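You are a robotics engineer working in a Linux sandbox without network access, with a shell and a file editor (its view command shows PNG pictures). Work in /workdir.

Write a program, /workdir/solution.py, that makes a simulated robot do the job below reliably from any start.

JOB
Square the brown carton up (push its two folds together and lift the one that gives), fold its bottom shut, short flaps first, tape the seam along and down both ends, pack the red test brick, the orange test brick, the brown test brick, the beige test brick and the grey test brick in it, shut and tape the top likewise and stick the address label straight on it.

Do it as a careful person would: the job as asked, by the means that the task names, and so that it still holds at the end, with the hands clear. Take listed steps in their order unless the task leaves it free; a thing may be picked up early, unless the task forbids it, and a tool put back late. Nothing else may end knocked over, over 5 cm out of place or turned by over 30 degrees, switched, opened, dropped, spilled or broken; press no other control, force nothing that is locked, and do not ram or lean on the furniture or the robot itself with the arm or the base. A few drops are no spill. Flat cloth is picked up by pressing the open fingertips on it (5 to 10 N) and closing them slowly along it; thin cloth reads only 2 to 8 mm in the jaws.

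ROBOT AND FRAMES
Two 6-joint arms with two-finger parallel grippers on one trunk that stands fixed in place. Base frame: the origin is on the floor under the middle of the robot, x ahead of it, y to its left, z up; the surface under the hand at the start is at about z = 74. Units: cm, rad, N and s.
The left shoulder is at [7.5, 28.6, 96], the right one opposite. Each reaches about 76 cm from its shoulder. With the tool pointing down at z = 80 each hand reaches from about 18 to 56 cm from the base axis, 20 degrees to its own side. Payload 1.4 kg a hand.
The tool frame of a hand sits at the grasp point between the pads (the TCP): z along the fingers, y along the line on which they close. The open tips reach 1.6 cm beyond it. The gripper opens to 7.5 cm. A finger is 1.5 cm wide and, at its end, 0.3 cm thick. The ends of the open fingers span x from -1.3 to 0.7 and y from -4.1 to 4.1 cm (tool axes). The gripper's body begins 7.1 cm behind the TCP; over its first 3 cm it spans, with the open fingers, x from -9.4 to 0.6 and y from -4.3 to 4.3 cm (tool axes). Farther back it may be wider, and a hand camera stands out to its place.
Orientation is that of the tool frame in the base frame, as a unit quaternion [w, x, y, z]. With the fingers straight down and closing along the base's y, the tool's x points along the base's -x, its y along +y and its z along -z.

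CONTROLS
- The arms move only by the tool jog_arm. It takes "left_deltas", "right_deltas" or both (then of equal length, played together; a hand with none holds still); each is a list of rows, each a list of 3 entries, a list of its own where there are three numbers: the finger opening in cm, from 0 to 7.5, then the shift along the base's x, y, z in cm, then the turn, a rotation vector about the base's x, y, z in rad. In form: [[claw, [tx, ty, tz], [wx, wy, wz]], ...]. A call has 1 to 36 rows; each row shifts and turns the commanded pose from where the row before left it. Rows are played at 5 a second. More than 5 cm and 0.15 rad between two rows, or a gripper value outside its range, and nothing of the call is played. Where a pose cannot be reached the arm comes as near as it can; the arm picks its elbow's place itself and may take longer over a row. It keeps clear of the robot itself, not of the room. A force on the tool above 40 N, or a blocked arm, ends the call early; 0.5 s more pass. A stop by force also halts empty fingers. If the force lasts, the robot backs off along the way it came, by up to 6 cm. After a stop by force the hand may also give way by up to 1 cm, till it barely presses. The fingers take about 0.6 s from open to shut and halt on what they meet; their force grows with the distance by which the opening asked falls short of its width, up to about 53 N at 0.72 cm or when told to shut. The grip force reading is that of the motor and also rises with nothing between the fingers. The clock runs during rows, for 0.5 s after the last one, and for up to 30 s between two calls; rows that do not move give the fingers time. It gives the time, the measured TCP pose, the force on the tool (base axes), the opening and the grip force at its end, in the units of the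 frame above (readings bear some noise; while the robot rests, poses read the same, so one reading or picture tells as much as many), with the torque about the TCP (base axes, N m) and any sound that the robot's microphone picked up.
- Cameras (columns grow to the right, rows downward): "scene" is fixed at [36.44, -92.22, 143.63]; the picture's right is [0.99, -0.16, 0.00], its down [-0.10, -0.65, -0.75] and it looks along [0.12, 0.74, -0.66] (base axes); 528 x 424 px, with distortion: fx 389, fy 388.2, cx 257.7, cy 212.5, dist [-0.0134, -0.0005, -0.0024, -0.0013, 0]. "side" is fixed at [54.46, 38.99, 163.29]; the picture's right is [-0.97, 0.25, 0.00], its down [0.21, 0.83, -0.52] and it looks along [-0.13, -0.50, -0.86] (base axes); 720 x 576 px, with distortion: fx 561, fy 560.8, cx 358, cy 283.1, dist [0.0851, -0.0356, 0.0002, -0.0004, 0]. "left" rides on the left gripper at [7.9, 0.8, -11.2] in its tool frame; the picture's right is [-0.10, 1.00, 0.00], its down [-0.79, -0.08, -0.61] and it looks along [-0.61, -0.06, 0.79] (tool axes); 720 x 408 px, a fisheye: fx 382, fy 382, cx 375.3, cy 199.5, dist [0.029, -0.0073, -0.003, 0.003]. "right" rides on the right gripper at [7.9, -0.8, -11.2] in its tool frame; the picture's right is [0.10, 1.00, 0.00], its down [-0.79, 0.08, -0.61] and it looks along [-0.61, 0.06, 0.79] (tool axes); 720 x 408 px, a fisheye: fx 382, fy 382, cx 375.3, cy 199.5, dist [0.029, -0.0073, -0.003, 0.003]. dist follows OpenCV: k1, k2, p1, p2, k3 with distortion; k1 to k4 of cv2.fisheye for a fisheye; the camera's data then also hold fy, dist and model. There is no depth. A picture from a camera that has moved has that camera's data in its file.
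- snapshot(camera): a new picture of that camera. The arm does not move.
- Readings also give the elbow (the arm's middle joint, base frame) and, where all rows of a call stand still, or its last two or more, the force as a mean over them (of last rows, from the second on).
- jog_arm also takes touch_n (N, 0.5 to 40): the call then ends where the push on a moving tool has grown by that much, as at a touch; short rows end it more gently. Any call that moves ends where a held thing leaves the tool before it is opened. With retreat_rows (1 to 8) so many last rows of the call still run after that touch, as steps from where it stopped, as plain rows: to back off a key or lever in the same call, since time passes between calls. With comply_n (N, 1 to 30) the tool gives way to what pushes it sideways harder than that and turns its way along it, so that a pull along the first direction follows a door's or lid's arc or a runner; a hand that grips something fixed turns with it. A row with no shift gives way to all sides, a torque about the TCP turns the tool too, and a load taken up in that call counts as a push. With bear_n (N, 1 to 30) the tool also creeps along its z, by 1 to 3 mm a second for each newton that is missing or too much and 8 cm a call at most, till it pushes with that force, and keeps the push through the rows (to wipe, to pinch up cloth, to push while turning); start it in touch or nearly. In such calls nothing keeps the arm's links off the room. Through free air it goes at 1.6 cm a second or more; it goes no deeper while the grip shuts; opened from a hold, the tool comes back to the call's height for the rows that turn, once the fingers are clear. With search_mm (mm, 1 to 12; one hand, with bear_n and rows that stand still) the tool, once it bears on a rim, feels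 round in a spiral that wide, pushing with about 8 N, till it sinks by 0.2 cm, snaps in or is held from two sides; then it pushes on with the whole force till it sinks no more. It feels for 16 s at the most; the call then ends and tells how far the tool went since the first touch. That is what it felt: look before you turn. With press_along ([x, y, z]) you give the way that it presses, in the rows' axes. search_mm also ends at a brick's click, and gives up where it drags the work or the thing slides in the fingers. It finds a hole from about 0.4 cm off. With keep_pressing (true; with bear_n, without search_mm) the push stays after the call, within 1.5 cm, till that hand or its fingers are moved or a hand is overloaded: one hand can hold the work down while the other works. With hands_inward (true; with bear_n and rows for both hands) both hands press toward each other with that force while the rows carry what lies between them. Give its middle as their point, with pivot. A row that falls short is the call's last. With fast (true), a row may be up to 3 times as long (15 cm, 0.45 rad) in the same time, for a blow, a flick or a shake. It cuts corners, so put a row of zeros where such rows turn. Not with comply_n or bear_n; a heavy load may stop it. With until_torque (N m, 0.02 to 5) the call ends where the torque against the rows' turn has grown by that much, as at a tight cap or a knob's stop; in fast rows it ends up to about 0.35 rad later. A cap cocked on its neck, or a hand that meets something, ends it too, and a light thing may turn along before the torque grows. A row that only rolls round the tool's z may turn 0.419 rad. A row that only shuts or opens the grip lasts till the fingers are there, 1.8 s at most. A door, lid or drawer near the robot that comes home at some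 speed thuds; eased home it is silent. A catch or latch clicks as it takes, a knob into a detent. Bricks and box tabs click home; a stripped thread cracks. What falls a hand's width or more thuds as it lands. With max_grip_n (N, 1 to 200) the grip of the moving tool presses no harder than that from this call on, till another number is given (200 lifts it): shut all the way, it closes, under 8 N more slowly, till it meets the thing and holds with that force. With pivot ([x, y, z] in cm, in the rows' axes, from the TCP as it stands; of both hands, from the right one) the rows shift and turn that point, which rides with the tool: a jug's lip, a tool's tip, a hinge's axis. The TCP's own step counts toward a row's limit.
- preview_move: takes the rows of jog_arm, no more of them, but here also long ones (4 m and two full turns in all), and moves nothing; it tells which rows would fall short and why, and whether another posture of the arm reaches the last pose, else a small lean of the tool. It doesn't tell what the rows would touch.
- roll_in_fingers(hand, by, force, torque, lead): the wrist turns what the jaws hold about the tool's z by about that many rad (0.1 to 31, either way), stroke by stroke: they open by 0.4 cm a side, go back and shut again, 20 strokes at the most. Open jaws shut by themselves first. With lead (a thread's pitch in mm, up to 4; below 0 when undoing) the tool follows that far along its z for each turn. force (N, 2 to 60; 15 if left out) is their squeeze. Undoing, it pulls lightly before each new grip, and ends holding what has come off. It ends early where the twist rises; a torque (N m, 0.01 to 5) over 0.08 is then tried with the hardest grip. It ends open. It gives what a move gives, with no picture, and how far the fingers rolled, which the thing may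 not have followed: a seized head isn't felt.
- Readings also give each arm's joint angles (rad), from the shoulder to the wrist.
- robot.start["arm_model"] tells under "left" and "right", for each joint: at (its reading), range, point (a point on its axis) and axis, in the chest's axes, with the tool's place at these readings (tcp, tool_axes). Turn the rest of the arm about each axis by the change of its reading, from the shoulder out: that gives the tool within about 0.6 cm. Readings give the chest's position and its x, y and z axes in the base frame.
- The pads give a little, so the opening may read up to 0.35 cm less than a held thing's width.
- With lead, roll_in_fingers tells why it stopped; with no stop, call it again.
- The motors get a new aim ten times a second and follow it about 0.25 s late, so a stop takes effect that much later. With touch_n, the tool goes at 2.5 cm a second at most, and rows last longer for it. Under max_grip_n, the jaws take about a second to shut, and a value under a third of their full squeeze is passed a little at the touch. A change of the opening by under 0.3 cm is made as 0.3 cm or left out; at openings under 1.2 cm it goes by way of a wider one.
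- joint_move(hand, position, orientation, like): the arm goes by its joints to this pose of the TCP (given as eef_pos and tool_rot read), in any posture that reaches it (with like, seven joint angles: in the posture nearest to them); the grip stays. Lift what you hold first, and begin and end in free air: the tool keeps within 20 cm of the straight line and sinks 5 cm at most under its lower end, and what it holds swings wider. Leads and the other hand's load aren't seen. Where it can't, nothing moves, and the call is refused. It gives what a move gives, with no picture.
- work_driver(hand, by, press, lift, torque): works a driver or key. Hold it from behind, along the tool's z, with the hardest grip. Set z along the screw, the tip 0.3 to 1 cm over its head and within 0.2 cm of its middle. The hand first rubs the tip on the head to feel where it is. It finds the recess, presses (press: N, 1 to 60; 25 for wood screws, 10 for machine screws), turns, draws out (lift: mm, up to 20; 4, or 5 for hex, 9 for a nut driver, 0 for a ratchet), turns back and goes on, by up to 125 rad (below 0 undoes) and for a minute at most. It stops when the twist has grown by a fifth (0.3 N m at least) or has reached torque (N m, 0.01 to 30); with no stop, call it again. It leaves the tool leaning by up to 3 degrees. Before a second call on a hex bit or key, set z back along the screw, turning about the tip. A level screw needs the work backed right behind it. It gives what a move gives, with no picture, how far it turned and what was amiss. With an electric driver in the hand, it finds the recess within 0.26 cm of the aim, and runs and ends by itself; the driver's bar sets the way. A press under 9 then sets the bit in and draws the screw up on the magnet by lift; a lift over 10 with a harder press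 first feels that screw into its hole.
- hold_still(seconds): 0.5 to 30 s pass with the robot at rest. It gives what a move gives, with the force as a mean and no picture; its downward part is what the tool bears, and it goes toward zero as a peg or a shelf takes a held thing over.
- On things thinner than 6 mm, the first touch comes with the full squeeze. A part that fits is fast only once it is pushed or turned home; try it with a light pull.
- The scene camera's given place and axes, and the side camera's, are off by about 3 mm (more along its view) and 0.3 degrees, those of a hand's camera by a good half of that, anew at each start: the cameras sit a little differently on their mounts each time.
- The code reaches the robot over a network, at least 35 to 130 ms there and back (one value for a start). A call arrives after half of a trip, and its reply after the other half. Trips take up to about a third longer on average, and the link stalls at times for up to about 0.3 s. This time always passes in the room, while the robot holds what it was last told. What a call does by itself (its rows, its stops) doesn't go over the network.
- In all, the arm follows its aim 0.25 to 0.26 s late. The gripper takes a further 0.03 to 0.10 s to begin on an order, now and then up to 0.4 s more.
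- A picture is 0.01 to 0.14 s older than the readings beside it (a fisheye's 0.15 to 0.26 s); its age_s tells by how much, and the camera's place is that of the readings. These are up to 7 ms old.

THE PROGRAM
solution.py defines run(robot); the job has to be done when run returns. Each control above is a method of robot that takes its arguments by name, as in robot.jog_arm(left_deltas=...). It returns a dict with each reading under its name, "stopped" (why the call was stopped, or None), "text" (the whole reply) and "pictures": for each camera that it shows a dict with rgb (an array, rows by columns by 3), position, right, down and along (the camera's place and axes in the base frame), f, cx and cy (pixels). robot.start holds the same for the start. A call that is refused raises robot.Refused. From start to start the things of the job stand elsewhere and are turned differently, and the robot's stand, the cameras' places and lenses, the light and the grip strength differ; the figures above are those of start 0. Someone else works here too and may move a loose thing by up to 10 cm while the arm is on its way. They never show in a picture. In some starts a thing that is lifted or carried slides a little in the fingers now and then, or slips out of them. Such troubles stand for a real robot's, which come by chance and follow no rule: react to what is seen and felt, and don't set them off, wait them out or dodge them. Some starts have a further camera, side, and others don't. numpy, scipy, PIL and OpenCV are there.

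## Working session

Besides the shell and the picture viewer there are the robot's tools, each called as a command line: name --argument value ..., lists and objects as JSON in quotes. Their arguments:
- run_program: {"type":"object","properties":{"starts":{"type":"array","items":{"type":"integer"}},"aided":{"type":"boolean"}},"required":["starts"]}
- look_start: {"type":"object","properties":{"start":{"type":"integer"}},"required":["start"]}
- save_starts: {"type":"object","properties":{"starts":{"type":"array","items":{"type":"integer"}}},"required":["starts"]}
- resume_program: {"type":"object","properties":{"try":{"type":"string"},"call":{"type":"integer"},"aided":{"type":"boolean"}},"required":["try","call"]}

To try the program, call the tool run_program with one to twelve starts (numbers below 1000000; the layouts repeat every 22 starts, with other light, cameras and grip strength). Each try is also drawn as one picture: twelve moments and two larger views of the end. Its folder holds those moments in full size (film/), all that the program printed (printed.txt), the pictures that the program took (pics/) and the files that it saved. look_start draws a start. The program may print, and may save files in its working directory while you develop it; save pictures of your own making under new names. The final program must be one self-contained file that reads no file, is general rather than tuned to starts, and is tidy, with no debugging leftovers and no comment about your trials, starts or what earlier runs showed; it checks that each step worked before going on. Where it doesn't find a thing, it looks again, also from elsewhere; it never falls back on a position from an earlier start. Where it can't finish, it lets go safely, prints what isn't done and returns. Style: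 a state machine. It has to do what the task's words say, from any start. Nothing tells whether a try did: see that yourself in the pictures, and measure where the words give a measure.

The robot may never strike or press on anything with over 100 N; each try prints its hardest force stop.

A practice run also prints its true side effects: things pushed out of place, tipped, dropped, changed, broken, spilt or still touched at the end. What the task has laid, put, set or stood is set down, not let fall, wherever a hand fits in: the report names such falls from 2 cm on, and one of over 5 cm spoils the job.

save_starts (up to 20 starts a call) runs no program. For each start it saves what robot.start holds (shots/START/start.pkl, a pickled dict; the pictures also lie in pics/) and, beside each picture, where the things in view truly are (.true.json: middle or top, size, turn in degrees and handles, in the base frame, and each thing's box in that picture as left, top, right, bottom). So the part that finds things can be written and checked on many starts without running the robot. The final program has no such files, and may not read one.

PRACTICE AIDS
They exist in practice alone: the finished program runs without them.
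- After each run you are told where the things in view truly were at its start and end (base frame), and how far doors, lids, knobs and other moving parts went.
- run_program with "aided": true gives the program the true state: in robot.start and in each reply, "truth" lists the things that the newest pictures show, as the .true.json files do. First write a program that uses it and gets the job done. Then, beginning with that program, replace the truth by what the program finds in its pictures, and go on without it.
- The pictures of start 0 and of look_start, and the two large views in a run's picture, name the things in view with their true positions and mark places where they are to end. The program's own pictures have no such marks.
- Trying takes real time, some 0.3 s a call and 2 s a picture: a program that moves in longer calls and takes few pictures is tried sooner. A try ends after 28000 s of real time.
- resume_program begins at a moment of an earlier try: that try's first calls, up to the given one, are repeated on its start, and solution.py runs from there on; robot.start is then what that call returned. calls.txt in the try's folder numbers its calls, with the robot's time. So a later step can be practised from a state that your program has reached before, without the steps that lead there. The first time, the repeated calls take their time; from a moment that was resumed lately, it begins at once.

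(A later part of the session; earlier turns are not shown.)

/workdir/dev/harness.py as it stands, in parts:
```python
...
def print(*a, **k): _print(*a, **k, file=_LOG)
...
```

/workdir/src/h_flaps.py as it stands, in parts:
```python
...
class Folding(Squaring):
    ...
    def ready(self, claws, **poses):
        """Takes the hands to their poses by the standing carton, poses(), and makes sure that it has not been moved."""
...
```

run_program --starts '[154,148,111,113]' --aided true

```text
start 154: the program ran to its end; ended at 540 s after 242 calls; force stops 0; side effects: carton is still touched; picture: runs/064_start154/film.png
truly, at the start (base frame, cm): brown carton middle [46.6, -28.2, 74.2], turned -61.0 degrees; test brick middle [32.8, -7.7, 75.6], turned -122.0 degrees; brown carton inside top [42.7, -30.3, 82.8], turned -61.0 degrees; test brick middle [44.5, -3.2, 75.6], turned -171.0 degrees; test brick middle [46.0, 20.8, 75.6], turned 151.0 degrees; test brick middle [36.4, 11.6, 75.6], turned -100.0 degrees; test brick middle [45.9, 7.2, 75.6], turned -55.0 degrees; address label middle [58.7, -6.2, 81.5], turned -91.0 degrees; brown carton left bottom flap middle [37.0, -29.4, 74.9], turned to 0.0 degrees (shut 90.0, open 0.0); brown carton front bottom flap middle [38.3, -32.7, 74.2], turned to 0.0 degrees (shut 90.0, open 0.0); brown carton left wall middle [44.9, -25.1, 74.9], turned to 2.0 degrees (shut 90.0, open 0.0); brown carton left top flap middle [52.8, -20.8, 74.9], turned to 0.0 degrees (shut 90.0, open 0.0); brown carton front top flap middle [54.8, -23.7, 74.2], turned to 0.0 degrees (shut 90.0, open 0.0); brown carton back bottom flap middle [46.5, -47.6, 75.2], turned to 0.0 degrees (shut 90.0, open 0.0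); brown carton back wall middle [54.7, -43.1, 75.2], turned to 178.0 degrees (shut 90.0, open 0.0); brown carton right bottom flap middle [48.5, -50.5, 74.5], turned to -0.0 degrees (shut 90.0, open 0.0)
truly, at the end (base frame, cm): brown carton middle [16.4, -6.3, 84.9], turned -90.0 degrees; test brick middle [31.0, -2.5, 75.6], turned -170.0 degrees; brown carton inside top [23.6, -6.3, 91.4], turned -90.0 degrees; test brick middle [44.5, 0.4, 75.6], turned 150.0 degrees; test brick middle [46.0, 20.8, 75.6], turned 151.0 degrees; test brick middle [36.4, 11.6, 75.6], turned -100.0 degrees; test brick middle [45.9, 7.2, 75.6], turned -55.0 degrees; address label middle [58.7, -6.2, 81.5], turned -91.0 degrees; red tape gun middle [41.4, -62.8, 76.9], turned 35.0 degrees; brown carton left wall middle [24.8, 5.5, 87.1], turned to 87.7 degrees (shut 90.0, open 0.0); brown carton left bottom flap middle [23.5, 1.2, 91.3], turned to 93.5 degrees (shut 90.0, open 0.0); brown carton left top flap middle [27.1, 5.5, 78.5], turned to 1.2 degrees (shut 90.0, open 0.0); brown carton back wall middle [33.1, -7.0, 89.4], turned to 92.3 degrees (shut 90.0, open 0.0); brown carton back bottom flap middle [27.8, -7.0, 95.9], turned to 52.2 degrees (shut 90.0, open 0.0); brown carton back top flap middle [35.5, -7.0, 80.3], turned to 1.3 degrees (shut 90.0, open 0.0); brown carton front bottom flap middle [17.7, -6.3, 93.2], turned to 52.8 degrees (shut 90.0, open 0.0)
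truly, parts that move: brown carton left bottom flap turns from 90 (shut) to 0 (open) degrees: 0 at the start, 0 to 155.1 on the way, 93.5 at the end; brown carton front bottom flap turns from 90 (shut) to 0 (open) degrees: 0 at the start, -1 to 90.4 on the way, 52.8 at the end; brown carton left wall turns from 90 (shut) to 0 (open) degrees: 2 at the start, 2 to 135 on the way, 87.7 at the end; brown carton left top flap turns from 90 (shut) to 0 (open) degrees: 0 at the start, 0 to 1.2 on the way, 1.2 at the end; brown carton front top flap turns from 90 (shut) to 0 (open) degrees: 0 at the start, -0.4 to 3 on the way, 2.9 at the end; brown carton back bottom flap turns from 90 (shut) to 0 (open) degrees: 0 at the start, -13.3 to 89.4 on the way, 52.2 at the end; brown carton back wall turns from 90 (shut) to 0 (open) degrees: 178 at the start, 45 to 178 on the way, 92.3 at the end; brown carton right bottom flap turns from 90 (shut) to 0 (open) degrees: -0 at the start, -0 to 147.9 on the way, 89.6 at the end

start 148: the program ran to its end; ended at 299 s after 143 calls; force stops 0; side effects: none; picture: runs/064_start148/film.png
truly, at the start (base frame, cm): brown carton middle [45.1, -23.4, 74.2], turned -77.0 degrees; test brick middle [37.1, 27.7, 75.6], turned -15.0 degrees; brown carton inside top [40.7, -24.4, 82.8], turned -77.0 degrees; test brick middle [40.3, 5.7, 75.6], turned -17.0 degrees; test brick middle [28.6, -3.7, 75.6], turned 31.0 degrees; test brick middle [34.7, 14.3, 75.6], turned -9.0 degrees; test brick middle [47.9, 17.0, 75.6], turned -171.0 degrees; address label middle [54.4, 1.0, 81.5], turned -111.0 degrees; brown carton left bottom flap middle [35.5, -22.0, 74.9], turned to 0.0 degrees (shut 90.0, open 0.0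); brown carton front bottom flap middle [36.0, -25.5, 74.2], turned to 0.0 degrees (shut 90.0, open 0.0); brown carton left wall middle [44.3, -19.9, 74.9], turned to 2.0 degrees (shut 90.0, open 0.0); brown carton left top flap middle [53.0, -17.9, 74.9], turned to 0.0 degrees (shut 90.0, open 0.0); brown carton front top flap middle [54.2, -21.2, 74.2], turned to 0.0 degrees (shut 90.0, open 0.0); brown carton back bottom flap middle [39.9, -42.1, 75.2], turned to 0.0 degrees (shut 90.0, open 0.0); brown carton back wall middle [49.0, -39.9, 75.2], turned to 178.0 degrees (shut 90.0, open 0.0); label feeder middle [56.8, 0.0, 77.7], turned -111.0 degrees
truly, at the end (base frame, cm): brown carton middle [35.5, -30.8, 87.6], turned -55.0 degrees; test brick middle [37.1, 27.7, 75.6], turned -15.0 degrees; brown carton inside top [42.6, -25.8, 92.1], turned -55.0 degrees; test brick middle [40.3, 5.7, 75.6], turned -17.0 degrees; test brick middle [28.6, -3.7, 75.6], turned 31.0 degrees; test brick middle [34.7, 14.3, 75.6], turned -9.0 degrees; test brick middle [47.9, 17.0, 75.6], turned -171.0 degrees; address label middle [54.4, 1.0, 81.5], turned -111.0 degrees; brown carton right bottom flap middle [49.2, -35.1, 96.3], turned to 24.4 degrees (shut 90.0, open 0.0); brown carton left bottom flap middle [36.8, -17.7, 96.5], turned to 17.0 degrees (shut 90.0, open 0.0); brown carton left wall middle [36.3, -16.6, 87.6], turned to 83.4 degrees (shut 90.0, open 0.0); brown carton right wall middle [50.0, -36.7, 87.6], turned to 83.4 degrees (shut 90.0, open 0.0); brown carton back bottom flap middle [50.9, -22.5, 97.0], turned to -1.1 degrees (shut 90.0, open 0.0); brown carton front bottom flap middle [35.4, -30.8, 97.0], turned to -1.4 degrees (shut 90.0, open 0.0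); brown carton back wall middle [50.8, -22.5, 87.6], turned to 96.6 degrees (shut 90.0, open 0.0); brown carton left top flap middle [36.3, -16.6, 78.7], turned to -0.0 degrees (shut 90.0, open 0.0)
truly, parts that move: brown carton left bottom flap turns from 90 (shut) to 0 (open) degrees: 0 at the start, 0 to 38.3 on the way, 17 at the end; brown carton front bottom flap turns from 90 (shut) to 0 (open) degrees: 0 at the start, -3.9 to 1.1 on the way, -1.4 at the end; brown carton left wall turns from 90 (shut) to 0 (open) degrees: 2 at the start, 2 to 135 on the way, 83.4 at the end; brown carton left top flap turns from 90 (shut) to 0 (open) degrees: 0 at the start, 0 to 0 on the way, -0 at the end; brown carton front top flap turns from 90 (shut) to 0 (open) degrees: 0 at the start, 0 to 2.1 on the way, 2.1 at the end; brown carton back bottom flap turns from 90 (shut) to 0 (open) degrees: 0 at the start, -20 to 16.8 on the way, -1.1 at the end; brown carton back wall turns from 90 (shut) to 0 (open) degrees: 178 at the start, 45 to 178 on the way, 96.6 at the end; brown carton back top flap turns from 90 (shut) to 0 (open) degrees: 0 at the start, -0.1 to 1.4 on the way, 1.4 at the end

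start 111: the program ran to its end; ended at 266 s after 124 calls; force stops 0; side effects: none; picture: runs/064_start111/film.png
truly, at the start (base frame, cm): test brick middle [37.0, 13.1, 75.6], turned 171.0 degrees; brown carton inside top [47.5, -6.5, 82.8], turned -90.0 degrees; test brick middle [59.9, 32.8, 75.6], turned 168.0 degrees; test brick middle [44.4, 38.2, 75.6], turned 119.0 degrees; test brick middle [41.0, 29.0, 75.6], turned 2.0 degrees; test brick middle [52.0, 10.1, 75.6], turned -156.0 degrees; address label middle [63.5, 18.0, 81.5], turned -90.0 degrees; brown carton left bottom flap middle [43.0, -3.0, 74.9], turned to 0.0 degrees (shut 90.0, open 0.0); brown carton front bottom flap middle [42.6, -6.5, 74.2], turned to 0.0 degrees (shut 90.0, open 0.0); brown carton left wall middle [52.0, -3.0, 74.9], turned to 2.0 degrees (shut 90.0, open 0.0); brown carton back bottom flap middle [42.6, -23.5, 75.2], turned to 0.0 degrees (shut 90.0, open 0.0); brown carton right bottom flap middle [43.0, -27.0, 74.5], turned to -0.0 degrees (shut 90.0, open 0.0); brown carton back wall middle [52.0, -23.5, 75.2], turned to 178.0 degrees (shut 90.0, open 0.0); brown carton left top flap middle [61.0, -3.0, 74.9], turned to 0.0 degrees (shut 90.0, open 0.0); brown carton front top flap middle [61.4, -6.5, 74.2], turned to 0.0 degrees (shut 90.0, open 0.0); brown carton right wall middle [52.0, -27.0, 74.5], turned to 2.0 degrees (shut 90.0, open 0.0)
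truly, at the end (base frame, cm): brown carton middle [33.8, -32.5, 87.6], turned -59.0 degrees; test brick middle [37.0, 13.1, 75.6], turned 171.0 degrees; brown carton inside top [41.3, -28.1, 92.1], turned -59.0 degrees; test brick middle [59.9, 32.8, 75.6], turned 168.0 degrees; test brick middle [44.4, 38.2, 75.6], turned 119.0 degrees; test brick middle [41.0, 29.0, 75.6], turned 2.0 degrees; test brick middle [52.0, 10.1, 75.6], turned -156.0 degrees; address label middle [63.5, 18.0, 81.5], turned -90.0 degrees; brown carton right bottom flap middle [47.2, -37.8, 96.3], turned to 23.7 degrees (shut 90.0, open 0.0); brown carton left bottom flap middle [36.0, -19.3, 96.5], turned to 14.9 degrees (shut 90.0, open 0.0); brown carton left wall middle [35.5, -18.3, 87.6], turned to 84.3 degrees (shut 90.0, open 0.0); brown carton right wall middle [47.9, -39.3, 87.6], turned to 84.3 degrees (shut 90.0, open 0.0); brown carton back bottom flap middle [49.7, -25.1, 97.0], turned to -1.4 degrees (shut 90.0, open 0.0); brown carton front bottom flap middle [33.8, -32.6, 97.0], turned to -1.4 degrees (shut 90.0, open 0.0); brown carton back wall middle [49.6, -25.1, 87.6], turned to 95.7 degrees (shut 90.0, open 0.0); brown carton left top flap middle [35.6, -18.3, 78.7], turned to 0.2 degrees (shut 90.0, open 0.0)
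truly, parts that move: brown carton left bottom flap turns from 90 (shut) to 0 (open) degrees: 0 at the start, 0 to 34.6 on the way, 14.9 at the end; brown carton front bottom flap turns from 90 (shut) to 0 (open) degrees: 0 at the start, -3.2 to 1.2 on the way, -1.4 at the end; brown carton left wall turns from 90 (shut) to 0 (open) degrees: 2 at the start, 2 to 99.4 on the way, 84.3 at the end; brown carton back bottom flap turns from 90 (shut) to 0 (open) degrees: 0 at the start, -8.5 to 15.7 on the way, -1.4 at the end; brown carton right bottom flap turns from 90 (shut) to 0 (open) degrees: -0 at the start, -2.6 to 45.4 on the way, 23.7 at the end; brown carton back wall turns from 90 (shut) to 0 (open) degrees: 178 at the start, 45 to 178 on the way, 95.7 at the end; brown carton left top flap turns from 90 (shut) to 0 (open) degrees: 0 at the start, 0 to 0.2 on the way, 0.2 at the end; brown carton front top flap turns from 90 (shut) to 0 (open) degrees: 0 at the start, 0 to 2.1 on the way, 2.1 at the end

start 113: the program ran to its end; ended at 496 s after 226 calls; force stops 0; side effects: carton back bottom is still touched; carton gun is still touched; picture: runs/064_start113/film.png
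truly, at the start (base frame, cm): brown carton middle [50.9, -19.1, 74.2], turned -85.0 degrees; test brick middle [35.4, -1.8, 75.6], turned -99.0 degrees; brown carton inside top [46.4, -19.5, 82.8], turned -85.0 degrees; test brick middle [41.7, 9.9, 75.6], turned -20.0 degrees; test brick middle [46.8, 0.3, 75.6], turned -35.0 degrees; test brick middle [45.6, 22.5, 75.6], turned 0.0 degrees; test brick middle [56.5, 15.4, 75.6], turned -96.0 degrees; address label middle [66.9, 6.5, 81.5], turned -112.0 degrees; brown carton left bottom flap middle [41.6, -16.4, 74.9], turned to 0.0 degrees (shut 90.0, open 0.0); brown carton front bottom flap middle [41.5, -19.9, 74.2], turned to 0.0 degrees (shut 90.0, open 0.0); brown carton left wall middle [50.6, -15.6, 74.9], turned to 2.0 degrees (shut 90.0, open 0.0); brown carton back bottom flap middle [42.9, -36.9, 75.2], turned to 0.0 degrees (shut 90.0, open 0.0); brown carton back wall middle [52.3, -36.1, 75.2], turned to 178.0 degrees (shut 90.0, open 0.0); brown carton left top flap middle [59.5, -14.9, 74.9], turned to 0.0 degrees (shut 90.0, open 0.0); brown carton front top flap middle [60.2, -18.3, 74.2], turned to 0.0 degrees (shut 90.0, open 0.0); brown carton back top flap middle [61.6, -35.3, 75.2], turned to 0.0 degrees (shut 90.0, open 0.0)
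truly, at the end (base frame, cm): brown carton middle [29.9, -8.8, 87.5], turned -107.0 degrees; test brick middle [36.6, 8.0, 75.6], turned -87.0 degrees; brown carton inside top [38.1, -11.4, 92.2], turned -107.0 degrees; test brick middle [42.4, 11.4, 75.6], turned -47.0 degrees; test brick middle [47.1, 1.0, 75.6], turned -23.0 degrees; test brick middle [45.6, 22.5, 75.6], turned 0.0 degrees; test brick middle [56.5, 15.4, 75.6], turned -96.0 degrees; address label middle [66.9, 6.5, 81.5], turned -112.0 degrees; brown carton back bottom flap middle [45.4, -14.4, 97.2], turned to 9.0 degrees (shut 90.0, open 0.0); brown carton front bottom flap middle [28.6, -8.6, 96.8], turned to -14.0 degrees (shut 90.0, open 0.0); red tape gun middle [29.1, -15.2, 102.4], turned -79.0 degrees; brown carton right bottom flap middle [35.8, -19.2, 92.5], turned to 86.6 degrees (shut 90.0, open 0.0); brown carton back wall middle [46.3, -14.4, 87.9], turned to 92.0 degrees (shut 90.0, open 0.0); brown carton left bottom flap middle [40.2, -4.1, 92.4], turned to 91.8 degrees (shut 90.0, open 0.0); brown carton right wall middle [34.5, -23.2, 87.4], turned to 88.0 degrees (shut 90.0, open 0.0); brown carton left wall middle [41.7, 0.0, 88.0], turned to 88.0 degrees (shut 90.0, open 0.0)
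truly, parts that move: brown carton left bottom flap turns from 90 (shut) to 0 (open) degrees: 0 at the start, 0 to 152.1 on the way, 91.8 at the end; brown carton front bottom flap turns from 90 (shut) to 0 (open) degrees: 0 at the start, -19 to 90.4 on the way, -14 at the end; brown carton left wall turns from 90 (shut) to 0 (open) degrees: 2 at the start, 2 to 135 on the way, 88 at the end; brown carton back bottom flap turns from 90 (shut) to 0 (open) degrees: 0 at the start, -11.1 to 90.3 on the way, 9 at the end; brown carton back wall turns from 90 (shut) to 0 (open) degrees: 178 at the start, 45 to 178 on the way, 92 at the end; brown carton left top flap turns from 90 (shut) to 0 (open) degrees: 0 at the start, 0 to 1.2 on the way, 1.1 at the end; brown carton front top flap turns from 90 (shut) to 0 (open) degrees: 0 at the start, -2.1 to 2.1 on the way, 1.6 at the end; brown carton back top flap turns from 90 (shut) to 0 (open) degrees: 0 at the start, -0.5 to 1.9 on the way, -0.3 at the end
```

```bash
cd /workdir; for s in 148 111; do echo "#### $s"; dev/ol 064_start$s 170 crease_flaps | head -24; done
```

```text
#### 148
== crease_flaps t253 from #120 real 427
   look [(125, 'scene'), (126, 'left'), (127, 'right')] (False,) True 280/322 [ 45.1 -24.9  25.8  78.2   1.4  -3.4   1.5  -1. ] moved [0.2 0.  0.3]
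   TRUE #129 pinched 0.26 lw 78; carton [36.4, -26.8, 87.6] yaw -64.0 tilt 90
   TRUE #131 rolled kbf -6; rbf 46; carton [35.3, -30.6, 87.7] yaw -52.0 tilt 90
   TRUE #133 creased kbf -6; fbf -4; lbf 38; lw 82; rbf 47; carton [35.1, -30.9, 87.8] yaw -54.0 tilt 91
== short_flaps t288 from #136 real 483
   look [(141, 'scene'), (142, 'right'), (143, 'left')] (False,) True 233/286 [ 43.1 -27.6  33.9  84.   -5.6  20.    1.4  25.8] moved [-1.4 -1.6  5.9]
short_flaps: the carton has been moved
== END seek_carton #143
#### 111
== crease_flaps t221 from #103 real 385
   look [(107, 'scene'), (108, 'left'), (109, 'right')] (False,) True 310/329 [ 45.  -25.1  27.9  76.5   4.8   2.    0.5  -3.2] moved [0.4 0.4 0.2]
   TRUE #111 pinched 0.26 kbf 3; rbf -3; carton [35.3, -28.4, 87.7] yaw -61.0 tilt 90
   TRUE #113 rolled carton [33.1, -28.1, 87.9] yaw -40.0 tilt 89
   TRUE #115 creased kbf -6; fbf -3; lbf 35; lw 82; rbf 45; carton [34.9, -30.9, 88.5] yaw -59.0 tilt 92
== short_flaps t255 from #118 real 440
   look [(122, 'scene'), (123, 'right'), (124, 'left')] (False,) True 242/309 [ 42.5 -28.6  29.7  85.   -5.4  18.3  -0.6  25.8] moved [-2.  -2.6  1.7]
short_flaps: the carton has been moved
== END seek_carton #124
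```

```bash
cd /workdir && for s in 154 113; do echo "#### $s"; dev/ol 064_start$s 160 crease_flaps | grep -v "tube_shape False" | head -52; done
```

```text
#### 154
== crease_flaps t220 from #100 real 386
   look [(104, 'scene'), (105, 'left'), (106, 'right')] (False,) True 361/393 [ 44.9 -25.1  25.5  86.9   1.9  -3.4  -0.7   0.9] moved [ 0.1 -0.1  0.4]
   TRUE #108 pinched 0.26 lw 86; carton [36.7, -28.1, 87.6] yaw -64.0 tilt 90
   TRUE #110 rolled lw 89; rbf 47; carton [36.4, -29.7, 87.6] yaw -60.0 tilt 90
   TRUE #112 creased lbf 49; lw 89; rbf 47; carton [36.4, -30.0, 87.7] yaw -61.0 tilt 90
== short_flaps t252 from #115 real 441
   look [(119, 'scene'), (120, 'right'), (121, 'left')] (False,) True 248/270 [ 43.9 -26.   30.1  87.7   0.8  26.2  78.   24.1] moved [-0.6 -0.   2.1]
   TRUE #122 both lbf 96; lw 88; rbf 84; carton [37.2, -31.4, 87.6] yaw -59.0 tilt 90
   TRUE #124 right over lbf 96; lw 88; rbf 135; carton [37.2, -31.5, 87.6] yaw -59.0 tilt 90
   TRUE #129 left over lbf 155; lw 88; carton [36.5, -29.4, 89.1] yaw -60.0 tilt 90
   look [(135, 'scene'), (136, 'left'), (137, 'right')] (False,) True 338/363 [ 43.9 -25.4  25.5  88.2   0.   57.8  -0.5  82. ] moved [-0.   0.6 -4.6]
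   TRUE #137 inspected lbf 94; lw 88; rbf 81; carton [36.0, -29.4, 87.6] yaw -63.0 tilt 90; pe gun [41.1, -62.5, 76.9] yaw 31.0 tilt 0
short_flaps: the short flaps do not stay down
== short_flaps t316 from #137 real 541
   look [(141, 'scene'), (142, 'right'), (143, 'left')] (False,) True 281/309 [ 43.8 -26.   26.6  88.2  -1.5  55.2   0.   68. ] moved [-0.1 -0.6  1. ]
   TRUE #144 both lbf 100; lw 88; rbf 90; carton [36.6, -30.1, 87.6] yaw -62.0 tilt 90
   TRUE #146 right over lbf 99; lw 88; rbf 148; carton [36.7, -30.2, 87.6] yaw -62.0 tilt 90
   TRUE #151 left over lbf 154; lw 88; carton [36.4, -29.2, 87.6] yaw -62.0 tilt 90
   look [(157, 'scene'), (158, 'left'), (159, 'right')] (False,) True 308/323 [ 44.2 -25.6  26.8  87.9  -0.4  77.3  -0.4  82.1] moved [0.5 0.4 0.2]
   TRUE #159 inspected lbf 94; lw 88; rbf 90; carton [36.4, -29.2, 87.6] yaw -62.0 tilt 90; pe gun [41.1, -62.5, 76.9] yaw 31.0 tilt 0
== long_flaps t384 from #159 real 630
   look [(162, 'scene'), (163, 'right'), (164, 'left')] (False,) True 277/303 [ 44.2 -25.6  26.9  88.3  -1.8  75.6  -0.1  79.2] moved [-0.1 -0.   0.2]
   TRUE #166 pinched 0.26 lbf 94; lw 88; rbf 90; carton [36.8, -29.1, 87.8] yaw -62.0 tilt 90
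   TRUE #168 follow [ 43.7 -25.9  26.3] fbf 53; lbf 94; lw 88; rbf 90; carton [36.8, -29.5, 87.6] yaw -61.0 tilt 90
   TRUE #169 follow [ 44.  -25.7  26.7] fbf 90; lbf 94; lw 88; rbf 90; carton [36.6, -29.6, 87.6] yaw -62.0 tilt 90
   TRUE #170 far 72 kbf 78; fbf 90; lbf 94; lw 89; rbf 91; carton [36.5, -29.7, 87.6] yaw -62.0 tilt 90
   TRUE #172 opened kbf 49; fbf 90; ftf 3; lbf 94; lw 89; rbf 91; carton [36.3, -29.7, 87.6] yaw -62.0 tilt 90
   TRUE #178 pressed kbf 89; fbf 90; lbf 94; lw 89; rbf 92; carton [36.3, -29.8, 87.6] yaw -62.0 tilt 90
   look [(181, 'scene'), (182, 'left'), (183, 'right')] (False,) True 260/263 [ 44.  -25.7  28.2  88.7  89.7  90.   90.6  85.8] moved [-0.1  0.   1.5]
== tape t428 from #183 real 713
   look [(186, 'right')] gun_shape True 57/62 [ 42.8 -60.   30.5] moved [-0.2  0.1  0.3]
   TRUE #196 gun fit [ 0.06  0.14 -0.05 -0.49  1.38  1.14] 73/123 kbf 89; fbf 90; lbf 94; lw 89; rbf 92; carton [36.4, -29.7, 87.6] yaw -62.0 tilt 90; pe gun [5
   TRUE #197 roll [-15.6  -5.8 105. ] -> [ -0.1 -15.8  -6. ] F[ 0. -1. -1.] kbf 89; fbf 90; lbf 94; lw 89; rbf 92; carton [36.4, -29.7, 87.6] yaw -62.0 tilt 90;
   TRUE #199 roll [-13.6  -5.8 105. ] -> [ -0.3 -13.5  -6.2] F[ 2. -7. -4.] kbf 89; fbf 90; lbf 94; lw 89; rbf 92; carton [36.4, -29.7, 87.6] yaw -62.0 tilt 90;
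   TRUE #201 roll [-13.6   0.  105. ] -> [ -0.3 -13.3  -0.2] F[-0. -1. -8.] kbf 89; fbf 90; lbf 94; lw 89; rbf 92; carton [36.3, -29.4, 87.6] yaw -61.0 tilt 90;
   TRUE #203 roll [-12.4   1.4  85. ] -> [ -2.2 -13.3  -2. ] F[ 3. -9. -0.] kbf 89; fbf 90; lbf 94; lw 89; rbf 92; carton [36.3, -29.4, 87.6] yaw -61.0 tilt 90;
#205 t473 jog r p[ 45.6 -30.7 109.2] F[ 6. -8. -1.] w2.18 heard: rip
   TRUE #205 roll [-3.   1.4 80. ] -> [-4.5 -5.2 -3.3] F[  2. -10.  -1.] kbf 89; fbf 90; lbf 94; lw 88; rbf 91; carton [31.9, -22.4, 87.6] yaw -67.0 tilt 90; pe
#207 t477 jog l p[ 48.  -15.8  96.8] F[-4.  2.  1.] w4.03 heard: snap
   TRUE #211 roll [10.5  1.4 42. ] -> [-1.2 13.2 -3.7] F[-2. -3. -4.] kbf 52; fbf 53; lbf 94; rbf 90; carton [16.5, -6.8, 84.7] yaw -90.0 tilt 73; pe gun [34.6,
   TRUE #213 roll [12.4  1.4 40. ] -> [-0.6 13.6 -1.4] F[-2. -3. -6.] kbf 52; fbf 53; lbf 94; rbf 90; carton [16.5, -6.8, 84.7] yaw -90.0 tilt 73; pe gun [34.1,
   TRUE #215 roll [13.6 -0.8 40. ] -> [-0.7 13.2 -1.7] F[-1. -1. -1.] kbf 52; fbf 53; lbf 94; rbf 90; carton [16.5, -6.8, 84.7] yaw -90.0 tilt 73; pe gun [33.9,
   TRUE #217 roll [13.6 -0.8 40. ] -> [-2.4 10.6 -1. ] F[-1.  0. -2.] kbf 52; fbf 53; lbf 94; rbf 90; carton [16.5, -6.8, 84.7] yaw -90.0 tilt 73; pe gun [33.9,
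   TRUE #219 roll [13.6 -5.8 40. ] -> [-1.9 11.  -5.8] F[0. 0. 2.] kbf 52; fbf 53; lbf 94; lw 88; rbf 90; carton [16.4, -6.8, 84.7] yaw -90.0 tilt 73; pe gun [3
   TRUE #221 roll [13.8 -5.8 40. ] -> [-0.1 13.6 -6.2] F[-0. -5. -2.] kbf 52; fbf 53; lbf 94; lw 92; rbf 90; carton [16.4, -6.8, 84.7] yaw -90.0 tilt 73; pe gun
   TRUE #224 roll [13.8 -5.8 55. ] -> [ 0.3 14.6 -6. ] F[ 2.  3. -6.] kbf 52; fbf 53; lbf 94; lw 90; rbf 90; carton [16.4, -6.6, 84.7] yaw -90.0 tilt 74; pe gun
   TRUE #226 roll [13.8 -5.8 65. ] -> [ 0.2 14.5 -6.1] F[ 1.  2. -8.] kbf 52; fbf 53; lbf 94; rbf 90; carton [16.4, -6.6, 84.7] yaw -90.0 tilt 74; pe gun [36.4,
   TRUE #228 roll [13.8 -5.8 72. ] -> [ 0.1 14.3 -5.9] F[ 1.  1. -7.] kbf 52; fbf 53; lbf 94; rbf 90; carton [16.4, -6.5, 84.7] yaw -90.0 tilt 74; pe gun [37.2,
   TRUE #230 roll [19.5 -5.8 72. ] -> [ 1.  19.1 -5.3] F[-1. -5. -5.] kbf 52; fbf 53; lbf 94; lw 89; rbf 90; carton [16.4, -6.5, 84.8] yaw -90.0 tilt 75; pe gun
   TRUE #232 roll [19.5  8.  65. ] -> [-0.1 20.4  7.1] F[-2. -4. -9.] kbf 52; fbf 53; lbf 94; lw 89; rbf 90; carton [16.4, -6.5, 84.9] yaw -90.0 tilt 75; pe gun
   TRUE #233 cut kbf 52; fbf 53; lbf 94; lw 89; rbf 90; carton [16.4, -6.5, 84.9] yaw -90.0 tilt 75; pe gun [33.6, -7.4, 114.4] yaw -55.0 tilt 93
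   look [(242, 'right')] gun_shape True 55/60 [ 42.9 -60.   34.9] moved [ 0.1 -0.   4.3]
#### 113
== crease_flaps t211 from #102 real 361
   look [(106, 'scene'), (107, 'left'), (108, 'right')] (False,) True 284/317 [ 45.1 -25.   27.9  78.3   2.5  -2.1   0.3  -1.9] moved [ 0.2  0.2 -0. ]
   TRUE #110 pinched 0.26 kbf 3; carton [36.6, -28.6, 87.7] yaw -61.0 tilt 90
   TRUE #112 rolled carton [34.6, -28.2, 88.1] yaw -43.0 tilt 90
   TRUE #114 creased kbf -4; fbf -3; lbf 39; lw 83; rbf 46; carton [36.3, -30.9, 88.7] yaw -62.0 tilt 93
== short_flaps t245 from #117 real 422
   look [(121, 'scene'), (122, 'right'), (123, 'left')] (False,) True 254/301 [ 42.2 -28.8  27.8  85.7  -5.3  20.9  -1.1  26.5] moved [-2.3 -2.8 -0.2]
short_flaps: the carton has been moved
== seek_carton t254 from #123 real 439
   look [(127, 'scene'), (128, 'left'), (129, 'right')] (False,) True 311/341 [ 42.2 -28.8  27.7  85.7  -1.4  20.8  -0.5  26.6] moved [-0.  -0.1 -0.2]
   look [(127, 'scene'), (128, 'left'), (129, 'right')] (False,) True 311/341 [ 42.2 -28.8  27.7  85.7  -1.4  20.8  -0.5  26.6] moved [-0.  -0.1 -0.1]
== stage_gun t268 from #129 real 471
== crease_flaps t268 from #129 real 471
   look [(134, 'scene'), (135, 'left'), (136, 'right')] (False,) True 300/339 [ 42.3 -28.9  27.9  86.1  -0.9  18.9  -1.9  25.1] moved [ 0.1 -0.1  0.2]
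   TRUE #138 pinched 0.26 lbf 18; rbf 25; carton [34.2, -33.2, 87.7] yaw -61.0 tilt 90
   TRUE #140 rolled kbf -5; lbf 18; rbf 47; carton [35.4, -31.5, 87.6] yaw -54.0 tilt 90
   TRUE #142 creased kbf -5; fbf -5; lbf 45; lw 82; rbf 47; carton [35.4, -31.7, 87.6] yaw -55.0 tilt 90
== short_flaps t314 from #145 real 537
   look [(150, 'scene'), (151, 'right'), (152, 'left')] (False,) True 234/278 [ 43.4 -26.5  34.8  83.8  -5.4  24.   -0.8  25.2] moved [-1.1 -0.5  6.8]
   TRUE #153 both lbf 86; lw 88; rbf 86; carton [36.5, -34.0, 87.6] yaw -52.0 tilt 90
   TRUE #155 right over lbf 86; lw 88; rbf 140; carton [36.6, -34.0, 87.6] yaw -52.0 tilt 90
   TRUE #160 left over lbf 152; lw 88; carton [33.0, -32.0, 87.8] yaw -62.0 tilt 89
   look [(166, 'scene'), (167, 'left'), (168, 'right')] (False,) True 323/347 [ 41.5 -27.1  27.5  88.5  -2.1  72.2  -1.3  76.2] moved [-1.8 -0.6 -7.3]
   TRUE #168 inspected lbf 92; lw 88; rbf 84; carton [33.6, -31.7, 87.6] yaw -62.0 tilt 90; pe gun [40.6, -63.4, 76.9] yaw 31.0 tilt 0
== long_flaps t378 from #168 real 632
   look [(172, 'scene'), (173, 'right'), (174, 'left')] (False,) True 269/318 [ 41.6 -27.1  27.5  88.6  -0.9  74.   -1.3  74.5] moved [0. 0. 0.]
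   TRUE #176 pinched 0.26 lbf 92; lw 88; rbf 84; carton [33.8, -31.8, 87.7] yaw -61.0 tilt 90
   TRUE #178 follow [ 42.2 -27.   29. ] fbf 46; lbf 92; lw 88; rbf 85; carton [35.3, -32.2, 87.6] yaw -57.0 tilt 90
   TRUE #179 follow [ 42.2 -26.9  29. ] fbf 90; lbf 92; lw 89; rbf 91; carton [34.6, -32.5, 87.6] yaw -59.0 tilt 90
   TRUE #180 far 72 kbf 78; fbf 90; lbf 92; lw 90; rbf 91; carton [34.6, -32.5, 87.6] yaw -59.0 tilt 90
   TRUE #182 opened kbf 50; fbf 90; lbf 92; lw 90; rbf 91; carton [34.6, -32.5, 87.6] yaw -59.0 tilt 90
   TRUE #188 pressed kbf 89; fbf 90; lbf 92; lw 90; rbf 91; carton [34.6, -32.6, 87.6] yaw -59.0 tilt 90
   look [(191, 'scene'), (192, 'left'), (193, 'right')] (False,) True 233/251 [ 41.9 -27.4  30.9  90.5  89.7  90.   90.2  90. ] moved [-0.4 -0.5  1.8]
== tape t422 from #193 real 712
   look [(196, 'right')] gun_shape True 54/60 [ 43.1 -60.2  30.4] moved [0.  0.1 0.4]
   TRUE #204 gun fit [ 0.25 -0.22 -0.52 -1.35 -1.42  0.43] 63/111 kbf 89; fbf 90; lbf 92; lw 90; rbf 90; carton [34.4, -32.6, 87.6] yaw -59.0 tilt 90; pe gun [5
   TRUE #205 roll [-15.6  -5.8 105. ] -> [  0.4 -15.5  -5.5] F[-1. -0. -1.] kbf 89; fbf 90; lbf 92; lw 90; rbf 90; carton [34.4, -32.6, 87.6] yaw -59.0 tilt 90;
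   TRUE #207 roll [-13.6  -5.8 105. ] -> [  0.3 -13.1  -5.5] F[  2. -10.  -2.] kbf 90; fbf 90; lbf 92; lw 90; rbf 90; carton [34.2, -32.5, 87.7] yaw -59.0 tilt 
   TRUE #209 roll [-13.6   0.  105. ] -> [  0.5 -12.2   1. ] F[-2.  3. -7.] kbf 90; fbf 90; lbf 92; lw 90; rbf 90; carton [33.7, -32.1, 87.9] yaw -59.0 tilt 89;
   TRUE #211 roll [-12.4   1.4  85. ] -> [ -1.4 -13.2  -1. ] F[ 2. -8. -0.] kbf 90; fbf 90; lbf 92; lw 90; rbf 90; carton [34.2, -32.4, 87.7] yaw -59.0 tilt 90;
#213 t466 jog r p[ 42.9 -31.4 111. ] F[ 3. -5. -3.] w2.18 heard: rip
   TRUE #213 roll [-3.   1.4 80. ] -> [-3.5 -3.8 -2.2] F[-0. -6. -3.] kbf 90; fbf 90; lbf 92; lw 89; rbf 90; carton [28.6, -23.4, 87.6] yaw -70.0 tilt 89; pe gu
#216 t472 jog l p[ 47.  -21.   99.7] F[-1.  1. -1.] w0.44 heard: snap // stops so far: 1 // stopped in row 7 (left hand): the arm was blocked; the commanded pos
#217 t476 jog l p[ 46.8 -20.6 100.8] F[-3.  1.  7.] w0.40 stops so far: 2 // stopped in row 11 (left hand): the arm was blocked; the commanded pose is now the m
#218 t481 jog r p[ 33.7 -20.7 105. ] F[ 3. -5.  0.] w2.18 stops so far: 2
#219 t486 jog r p[ 28.5 -11.5 104.8] F[-1. -9. -1.] w2.18 stops so far: 2
   TRUE #219 roll [10.5  1.4 42. ] -> [-7.9  7.6 -2.7] F[-5. -7. -1.] kbf 7; fbf -8; lbf 92; lw 88; rbf 86; carton [31.2, -8.1, 87.6] yaw -110.0 tilt 90; pe gun
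#221 t488 jog r p[ 27.5  -9.5 105.4] F[  0. -10.  -3.] w2.18 stops so far: 2
   TRUE #221 roll [12.4  1.4 40. ] -> [-7.4  8.8 -1.1] F[-5. -9. -3.] kbf 7; fbf -16; lbf 92; lw 88; rbf 86; carton [31.0, -8.2, 87.6] yaw -109.0 tilt 90; pe gu
#223 t490 jog r p[ 27.2  -8.7 105. ] F[-3. -3.  5.] w2.18 stops so far: 2
   TRUE #223 roll [13.6 -0.8 40. ] -> [-7.2  9.2 -0.9] F[-4. -1.  5.] kbf 7; fbf -19; lbf 92; lw 88; rbf 87; carton [30.9, -8.3, 87.6] yaw -109.0 tilt 90; pe gu
#225 t496 jog l p[ 44.4 -19.2 101. ] F[ 2. -0. 13.] w0.40 | r p[ 27.1  -9.3 104. ] F[-2. -0.  2.] w2.18 stops so far: 3 // stopped in row 22 (left hand): the ar
```

```bash
cd /workdir
ls runs | grep "^05[01]"; cat runs/050_*/log.txt | sed -E 's/stops so far[^/]*//' | grep -i "roll\|rip\|snap" | cut -c1-150 | head -24; ls runs/064_start154/pics | tail -42 | grep png | head -8 | paste -sd' '
```

```text
050_start4
051_start2
051_start4
051_start9
      roller true [  0.4 -19.1   3.4] [-0.99 -0.09 -0.07] h 93 read [  0.5 -19.1   3.4] left [0.3 5.6 1.1]
      roller true [  0.5 -13.9  -4.9] [-1.   -0.   -0.02] h 104 read [  0.2 -13.5  -5. ] left [0.2 4.8 1.1]
#102 t231 jog r p[ 47.4 -43.6 111.3] F[ 4. -4. -3.] w2.18 heard: rip, rip // 
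      roller true [-0.1 -8.8  1.9] [-1.   -0.02 -0.  ] h 112 read [-0.5 -8.6  1.7] left [0.2 4.8 1.1]
#104 t235 jog l p[ 39.  -19.7  94.9] F[ 1. -2.  8.] w4.00 | r p[ 45.3 -37.8 113.9] F[ 3. -2.  6.] w2.18 heard: rip, rip // 
      roller true [  0.1 -10.1   1.5] [-1.    0.03  0.  ] h 87 read [ -0.2 -10.3   1.6] left [0.4 5.5 1.1]
#106 t240 jog r p[ 41.9 -28.1 114.2] F[ 1. -2.  7.] w2.18 heard: rip, rip, rip // 
      roller true [-0.1 -3.4  1.5] [-1.    0.04  0.  ] h 77 read [-0.2 -2.7  1.8] left [0.4 5.6 1.1]
      roller true [-0.2 -3.4  1.5] [-1.    0.02  0.  ] h 77 read [-0.2 -2.6  1.8] left [6.3 7.8 0.9]
#112 t253 jog r p[ 37.8 -14.  111.6] F[ 1. -2.  7.] w2.18 heard: rip, rip, rip // 
#113 t258 jog r p[ 34.3  -4.3 107. ] F[-1. -5.  1.] w2.18 right hand out of reach, approached as far as the arm can: row 19 (row 19: the arm would mee
      roller true [0.6 7.2 1.7] [-1.    0.01  0.  ] h 28 read [-0.6  8.7  0.6] left [6.3 7.8 0.9]
      roller true [0.6 7.2 1.7] [-1.    0.01  0.  ] h 28 read [-0.6  8.8  0.6] left [6.3 7.8 0.9]
#117 t266 jog r p[31.8  0.9 96.6] F[-1. -4.  5.] w2.18 heard: rip // 
      roller true [-1.6  9.2  1.5] [-0.99  0.1   0.07] h -4 read [-3.9  9.7 -0.1] left [6.3 7.8 0.9]
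#119 t269 jog l p[ 44.6 -15.4  94.6] F[-5.  3. -1.] w0.00 | r p[31.6  2.5 97. ] F[ 0. -4.  5.] w2.18 heard: rip // 
      roller true [-0.3 10.7  1.5] [-1.    0.04  0.07] h -4 read [-2.7 11.2 -0. ] left [18.2 43.1  5.1]
#122 t276 jog r p[ 33.5  -3.8 106.6] F[0. 2. 6.] w2.20 heard: rip, rip // 
      roller true [-0.7  8.   1.5] [-1.    0.05  0.  ] h 27 read [-1.8  9.5  0.2] left [18.2 43.1  5.1]
      roller true [-0.5  7.4  1.6] [-1.    0.08 -0.02] h 46 read [-0.   9.4  0.6] left [18.2 43.1  5.1]
#126 t280 jog r p[ 37.1 -10.8 113.9] F[-1.  1.  7.] w2.21 heard: rip // 
      roller true [ 3.5 11.9  1.8] [-0.99  0.04 -0.14] h 69 read [ 4.1 13.8  1.8] left [18.2 43.1  5.1]
#128 t283 jog r p[ 34.4  -4.5 106.8] F[-0. -5. -7.] w2.18 heard: snap // 
      roller true [-1.  18.1 -5.6] [-1.    0.03  0.07] h 68 read [-0.2 20.1 -5.5] left [18.2 43.2  5.1]
226_scene.png 227_left.png 228_right.png 230_scene.png 232_scene.png 234_scene.png 236_scene.png 238_scene.png
```

```bash
cd /workdir && cat runs/050_*/log.txt | sed -E 's/stops so far[^/]*//' | sed -n '1,14p' | cut -c1-170; grep -l "roller true" exps/*.py dev/*.py tmp/*.py 2>/dev/null | tail -3; python3 - <<'E'
import cv2,numpy as np,glob
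fs=sorted(glob.glob('runs/064_start154/pics/2[23]*_scene.png'))[1:6]
print(fs)
ims=[cv2.resize(cv2.imread(f)[90:300,150:380],None,fx=1.7,fy=1.7,interpolation=cv2.INTER_CUBIC) for f in fs[1:5]]
cv2.imwrite('tmp/s.png',np.hstack(ims))
E
```

```text
#76 t178 jog r p[ 42.7 -56.8  83.6] F[-4.  2.  2.] w5.98 
#77 t179 jog r p[ 42.7 -56.4  83.8] F[ 7. -3. -1.] w5.98 
#78 t180 jog r p[ 42.6 -56.5  85.2] F[ 4. -3. -0.] w5.98 
#79 t183 jog r p[ 42.6 -56.6  77.4] F[ 1. -1.  2.] w5.98 
#80 t184 jog r p[ 42.6 -56.7  77.2] F[-0.  0.  3.] w2.20 
#81 t187 jog r p[ 42.8 -56.6  82.4] F[ 0.  0. -8.] w2.18 
w 2.18
#82 t189 jog r p[ 38.7 -61.5  82.5] F[-4.  6. -3.] w2.18 
#83 t190 jog r p[ 38.6 -61.5  81.8] F[-5.  7. -2.] w2.18 
#84 t193 jog r p[ 38.6 -61.6  77.1] F[-2.  2.  6.] w2.18 
#85 t195 jog r p[ 38.5 -61.6  76.9] F[-1.  1.  3.] w5.98 
#86 t196 jog r p[ 38.3 -61.2  84.5] F[ 8. -9. -1.] w5.98 
   TRUE gun kbf 90; kw 91; fbf 90; lbf 90; ltf 0; lw 89; rbf 90; carton [32.6, -29.0, 87.6] yaw -72.0 tilt 90; pe gun [42.9, -56.1, 76.9] yaw 32.0 tilt 0
staged [ 57.33 -52.82  76.9 ] 32.13622978853499 [ 56.92 -52.26  76.9 ]
exps/e29.py
exps/e30.py
exps/e33.py
['runs/064_start154/pics/230_scene.png', 'runs/064_start154/pics/232_scene.png', 'runs/064_start154/pics/234_scene.png', 'runs/064_start154/pics/236_scene.png', 'runs/064_start154/pics/238_scene.png']
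```

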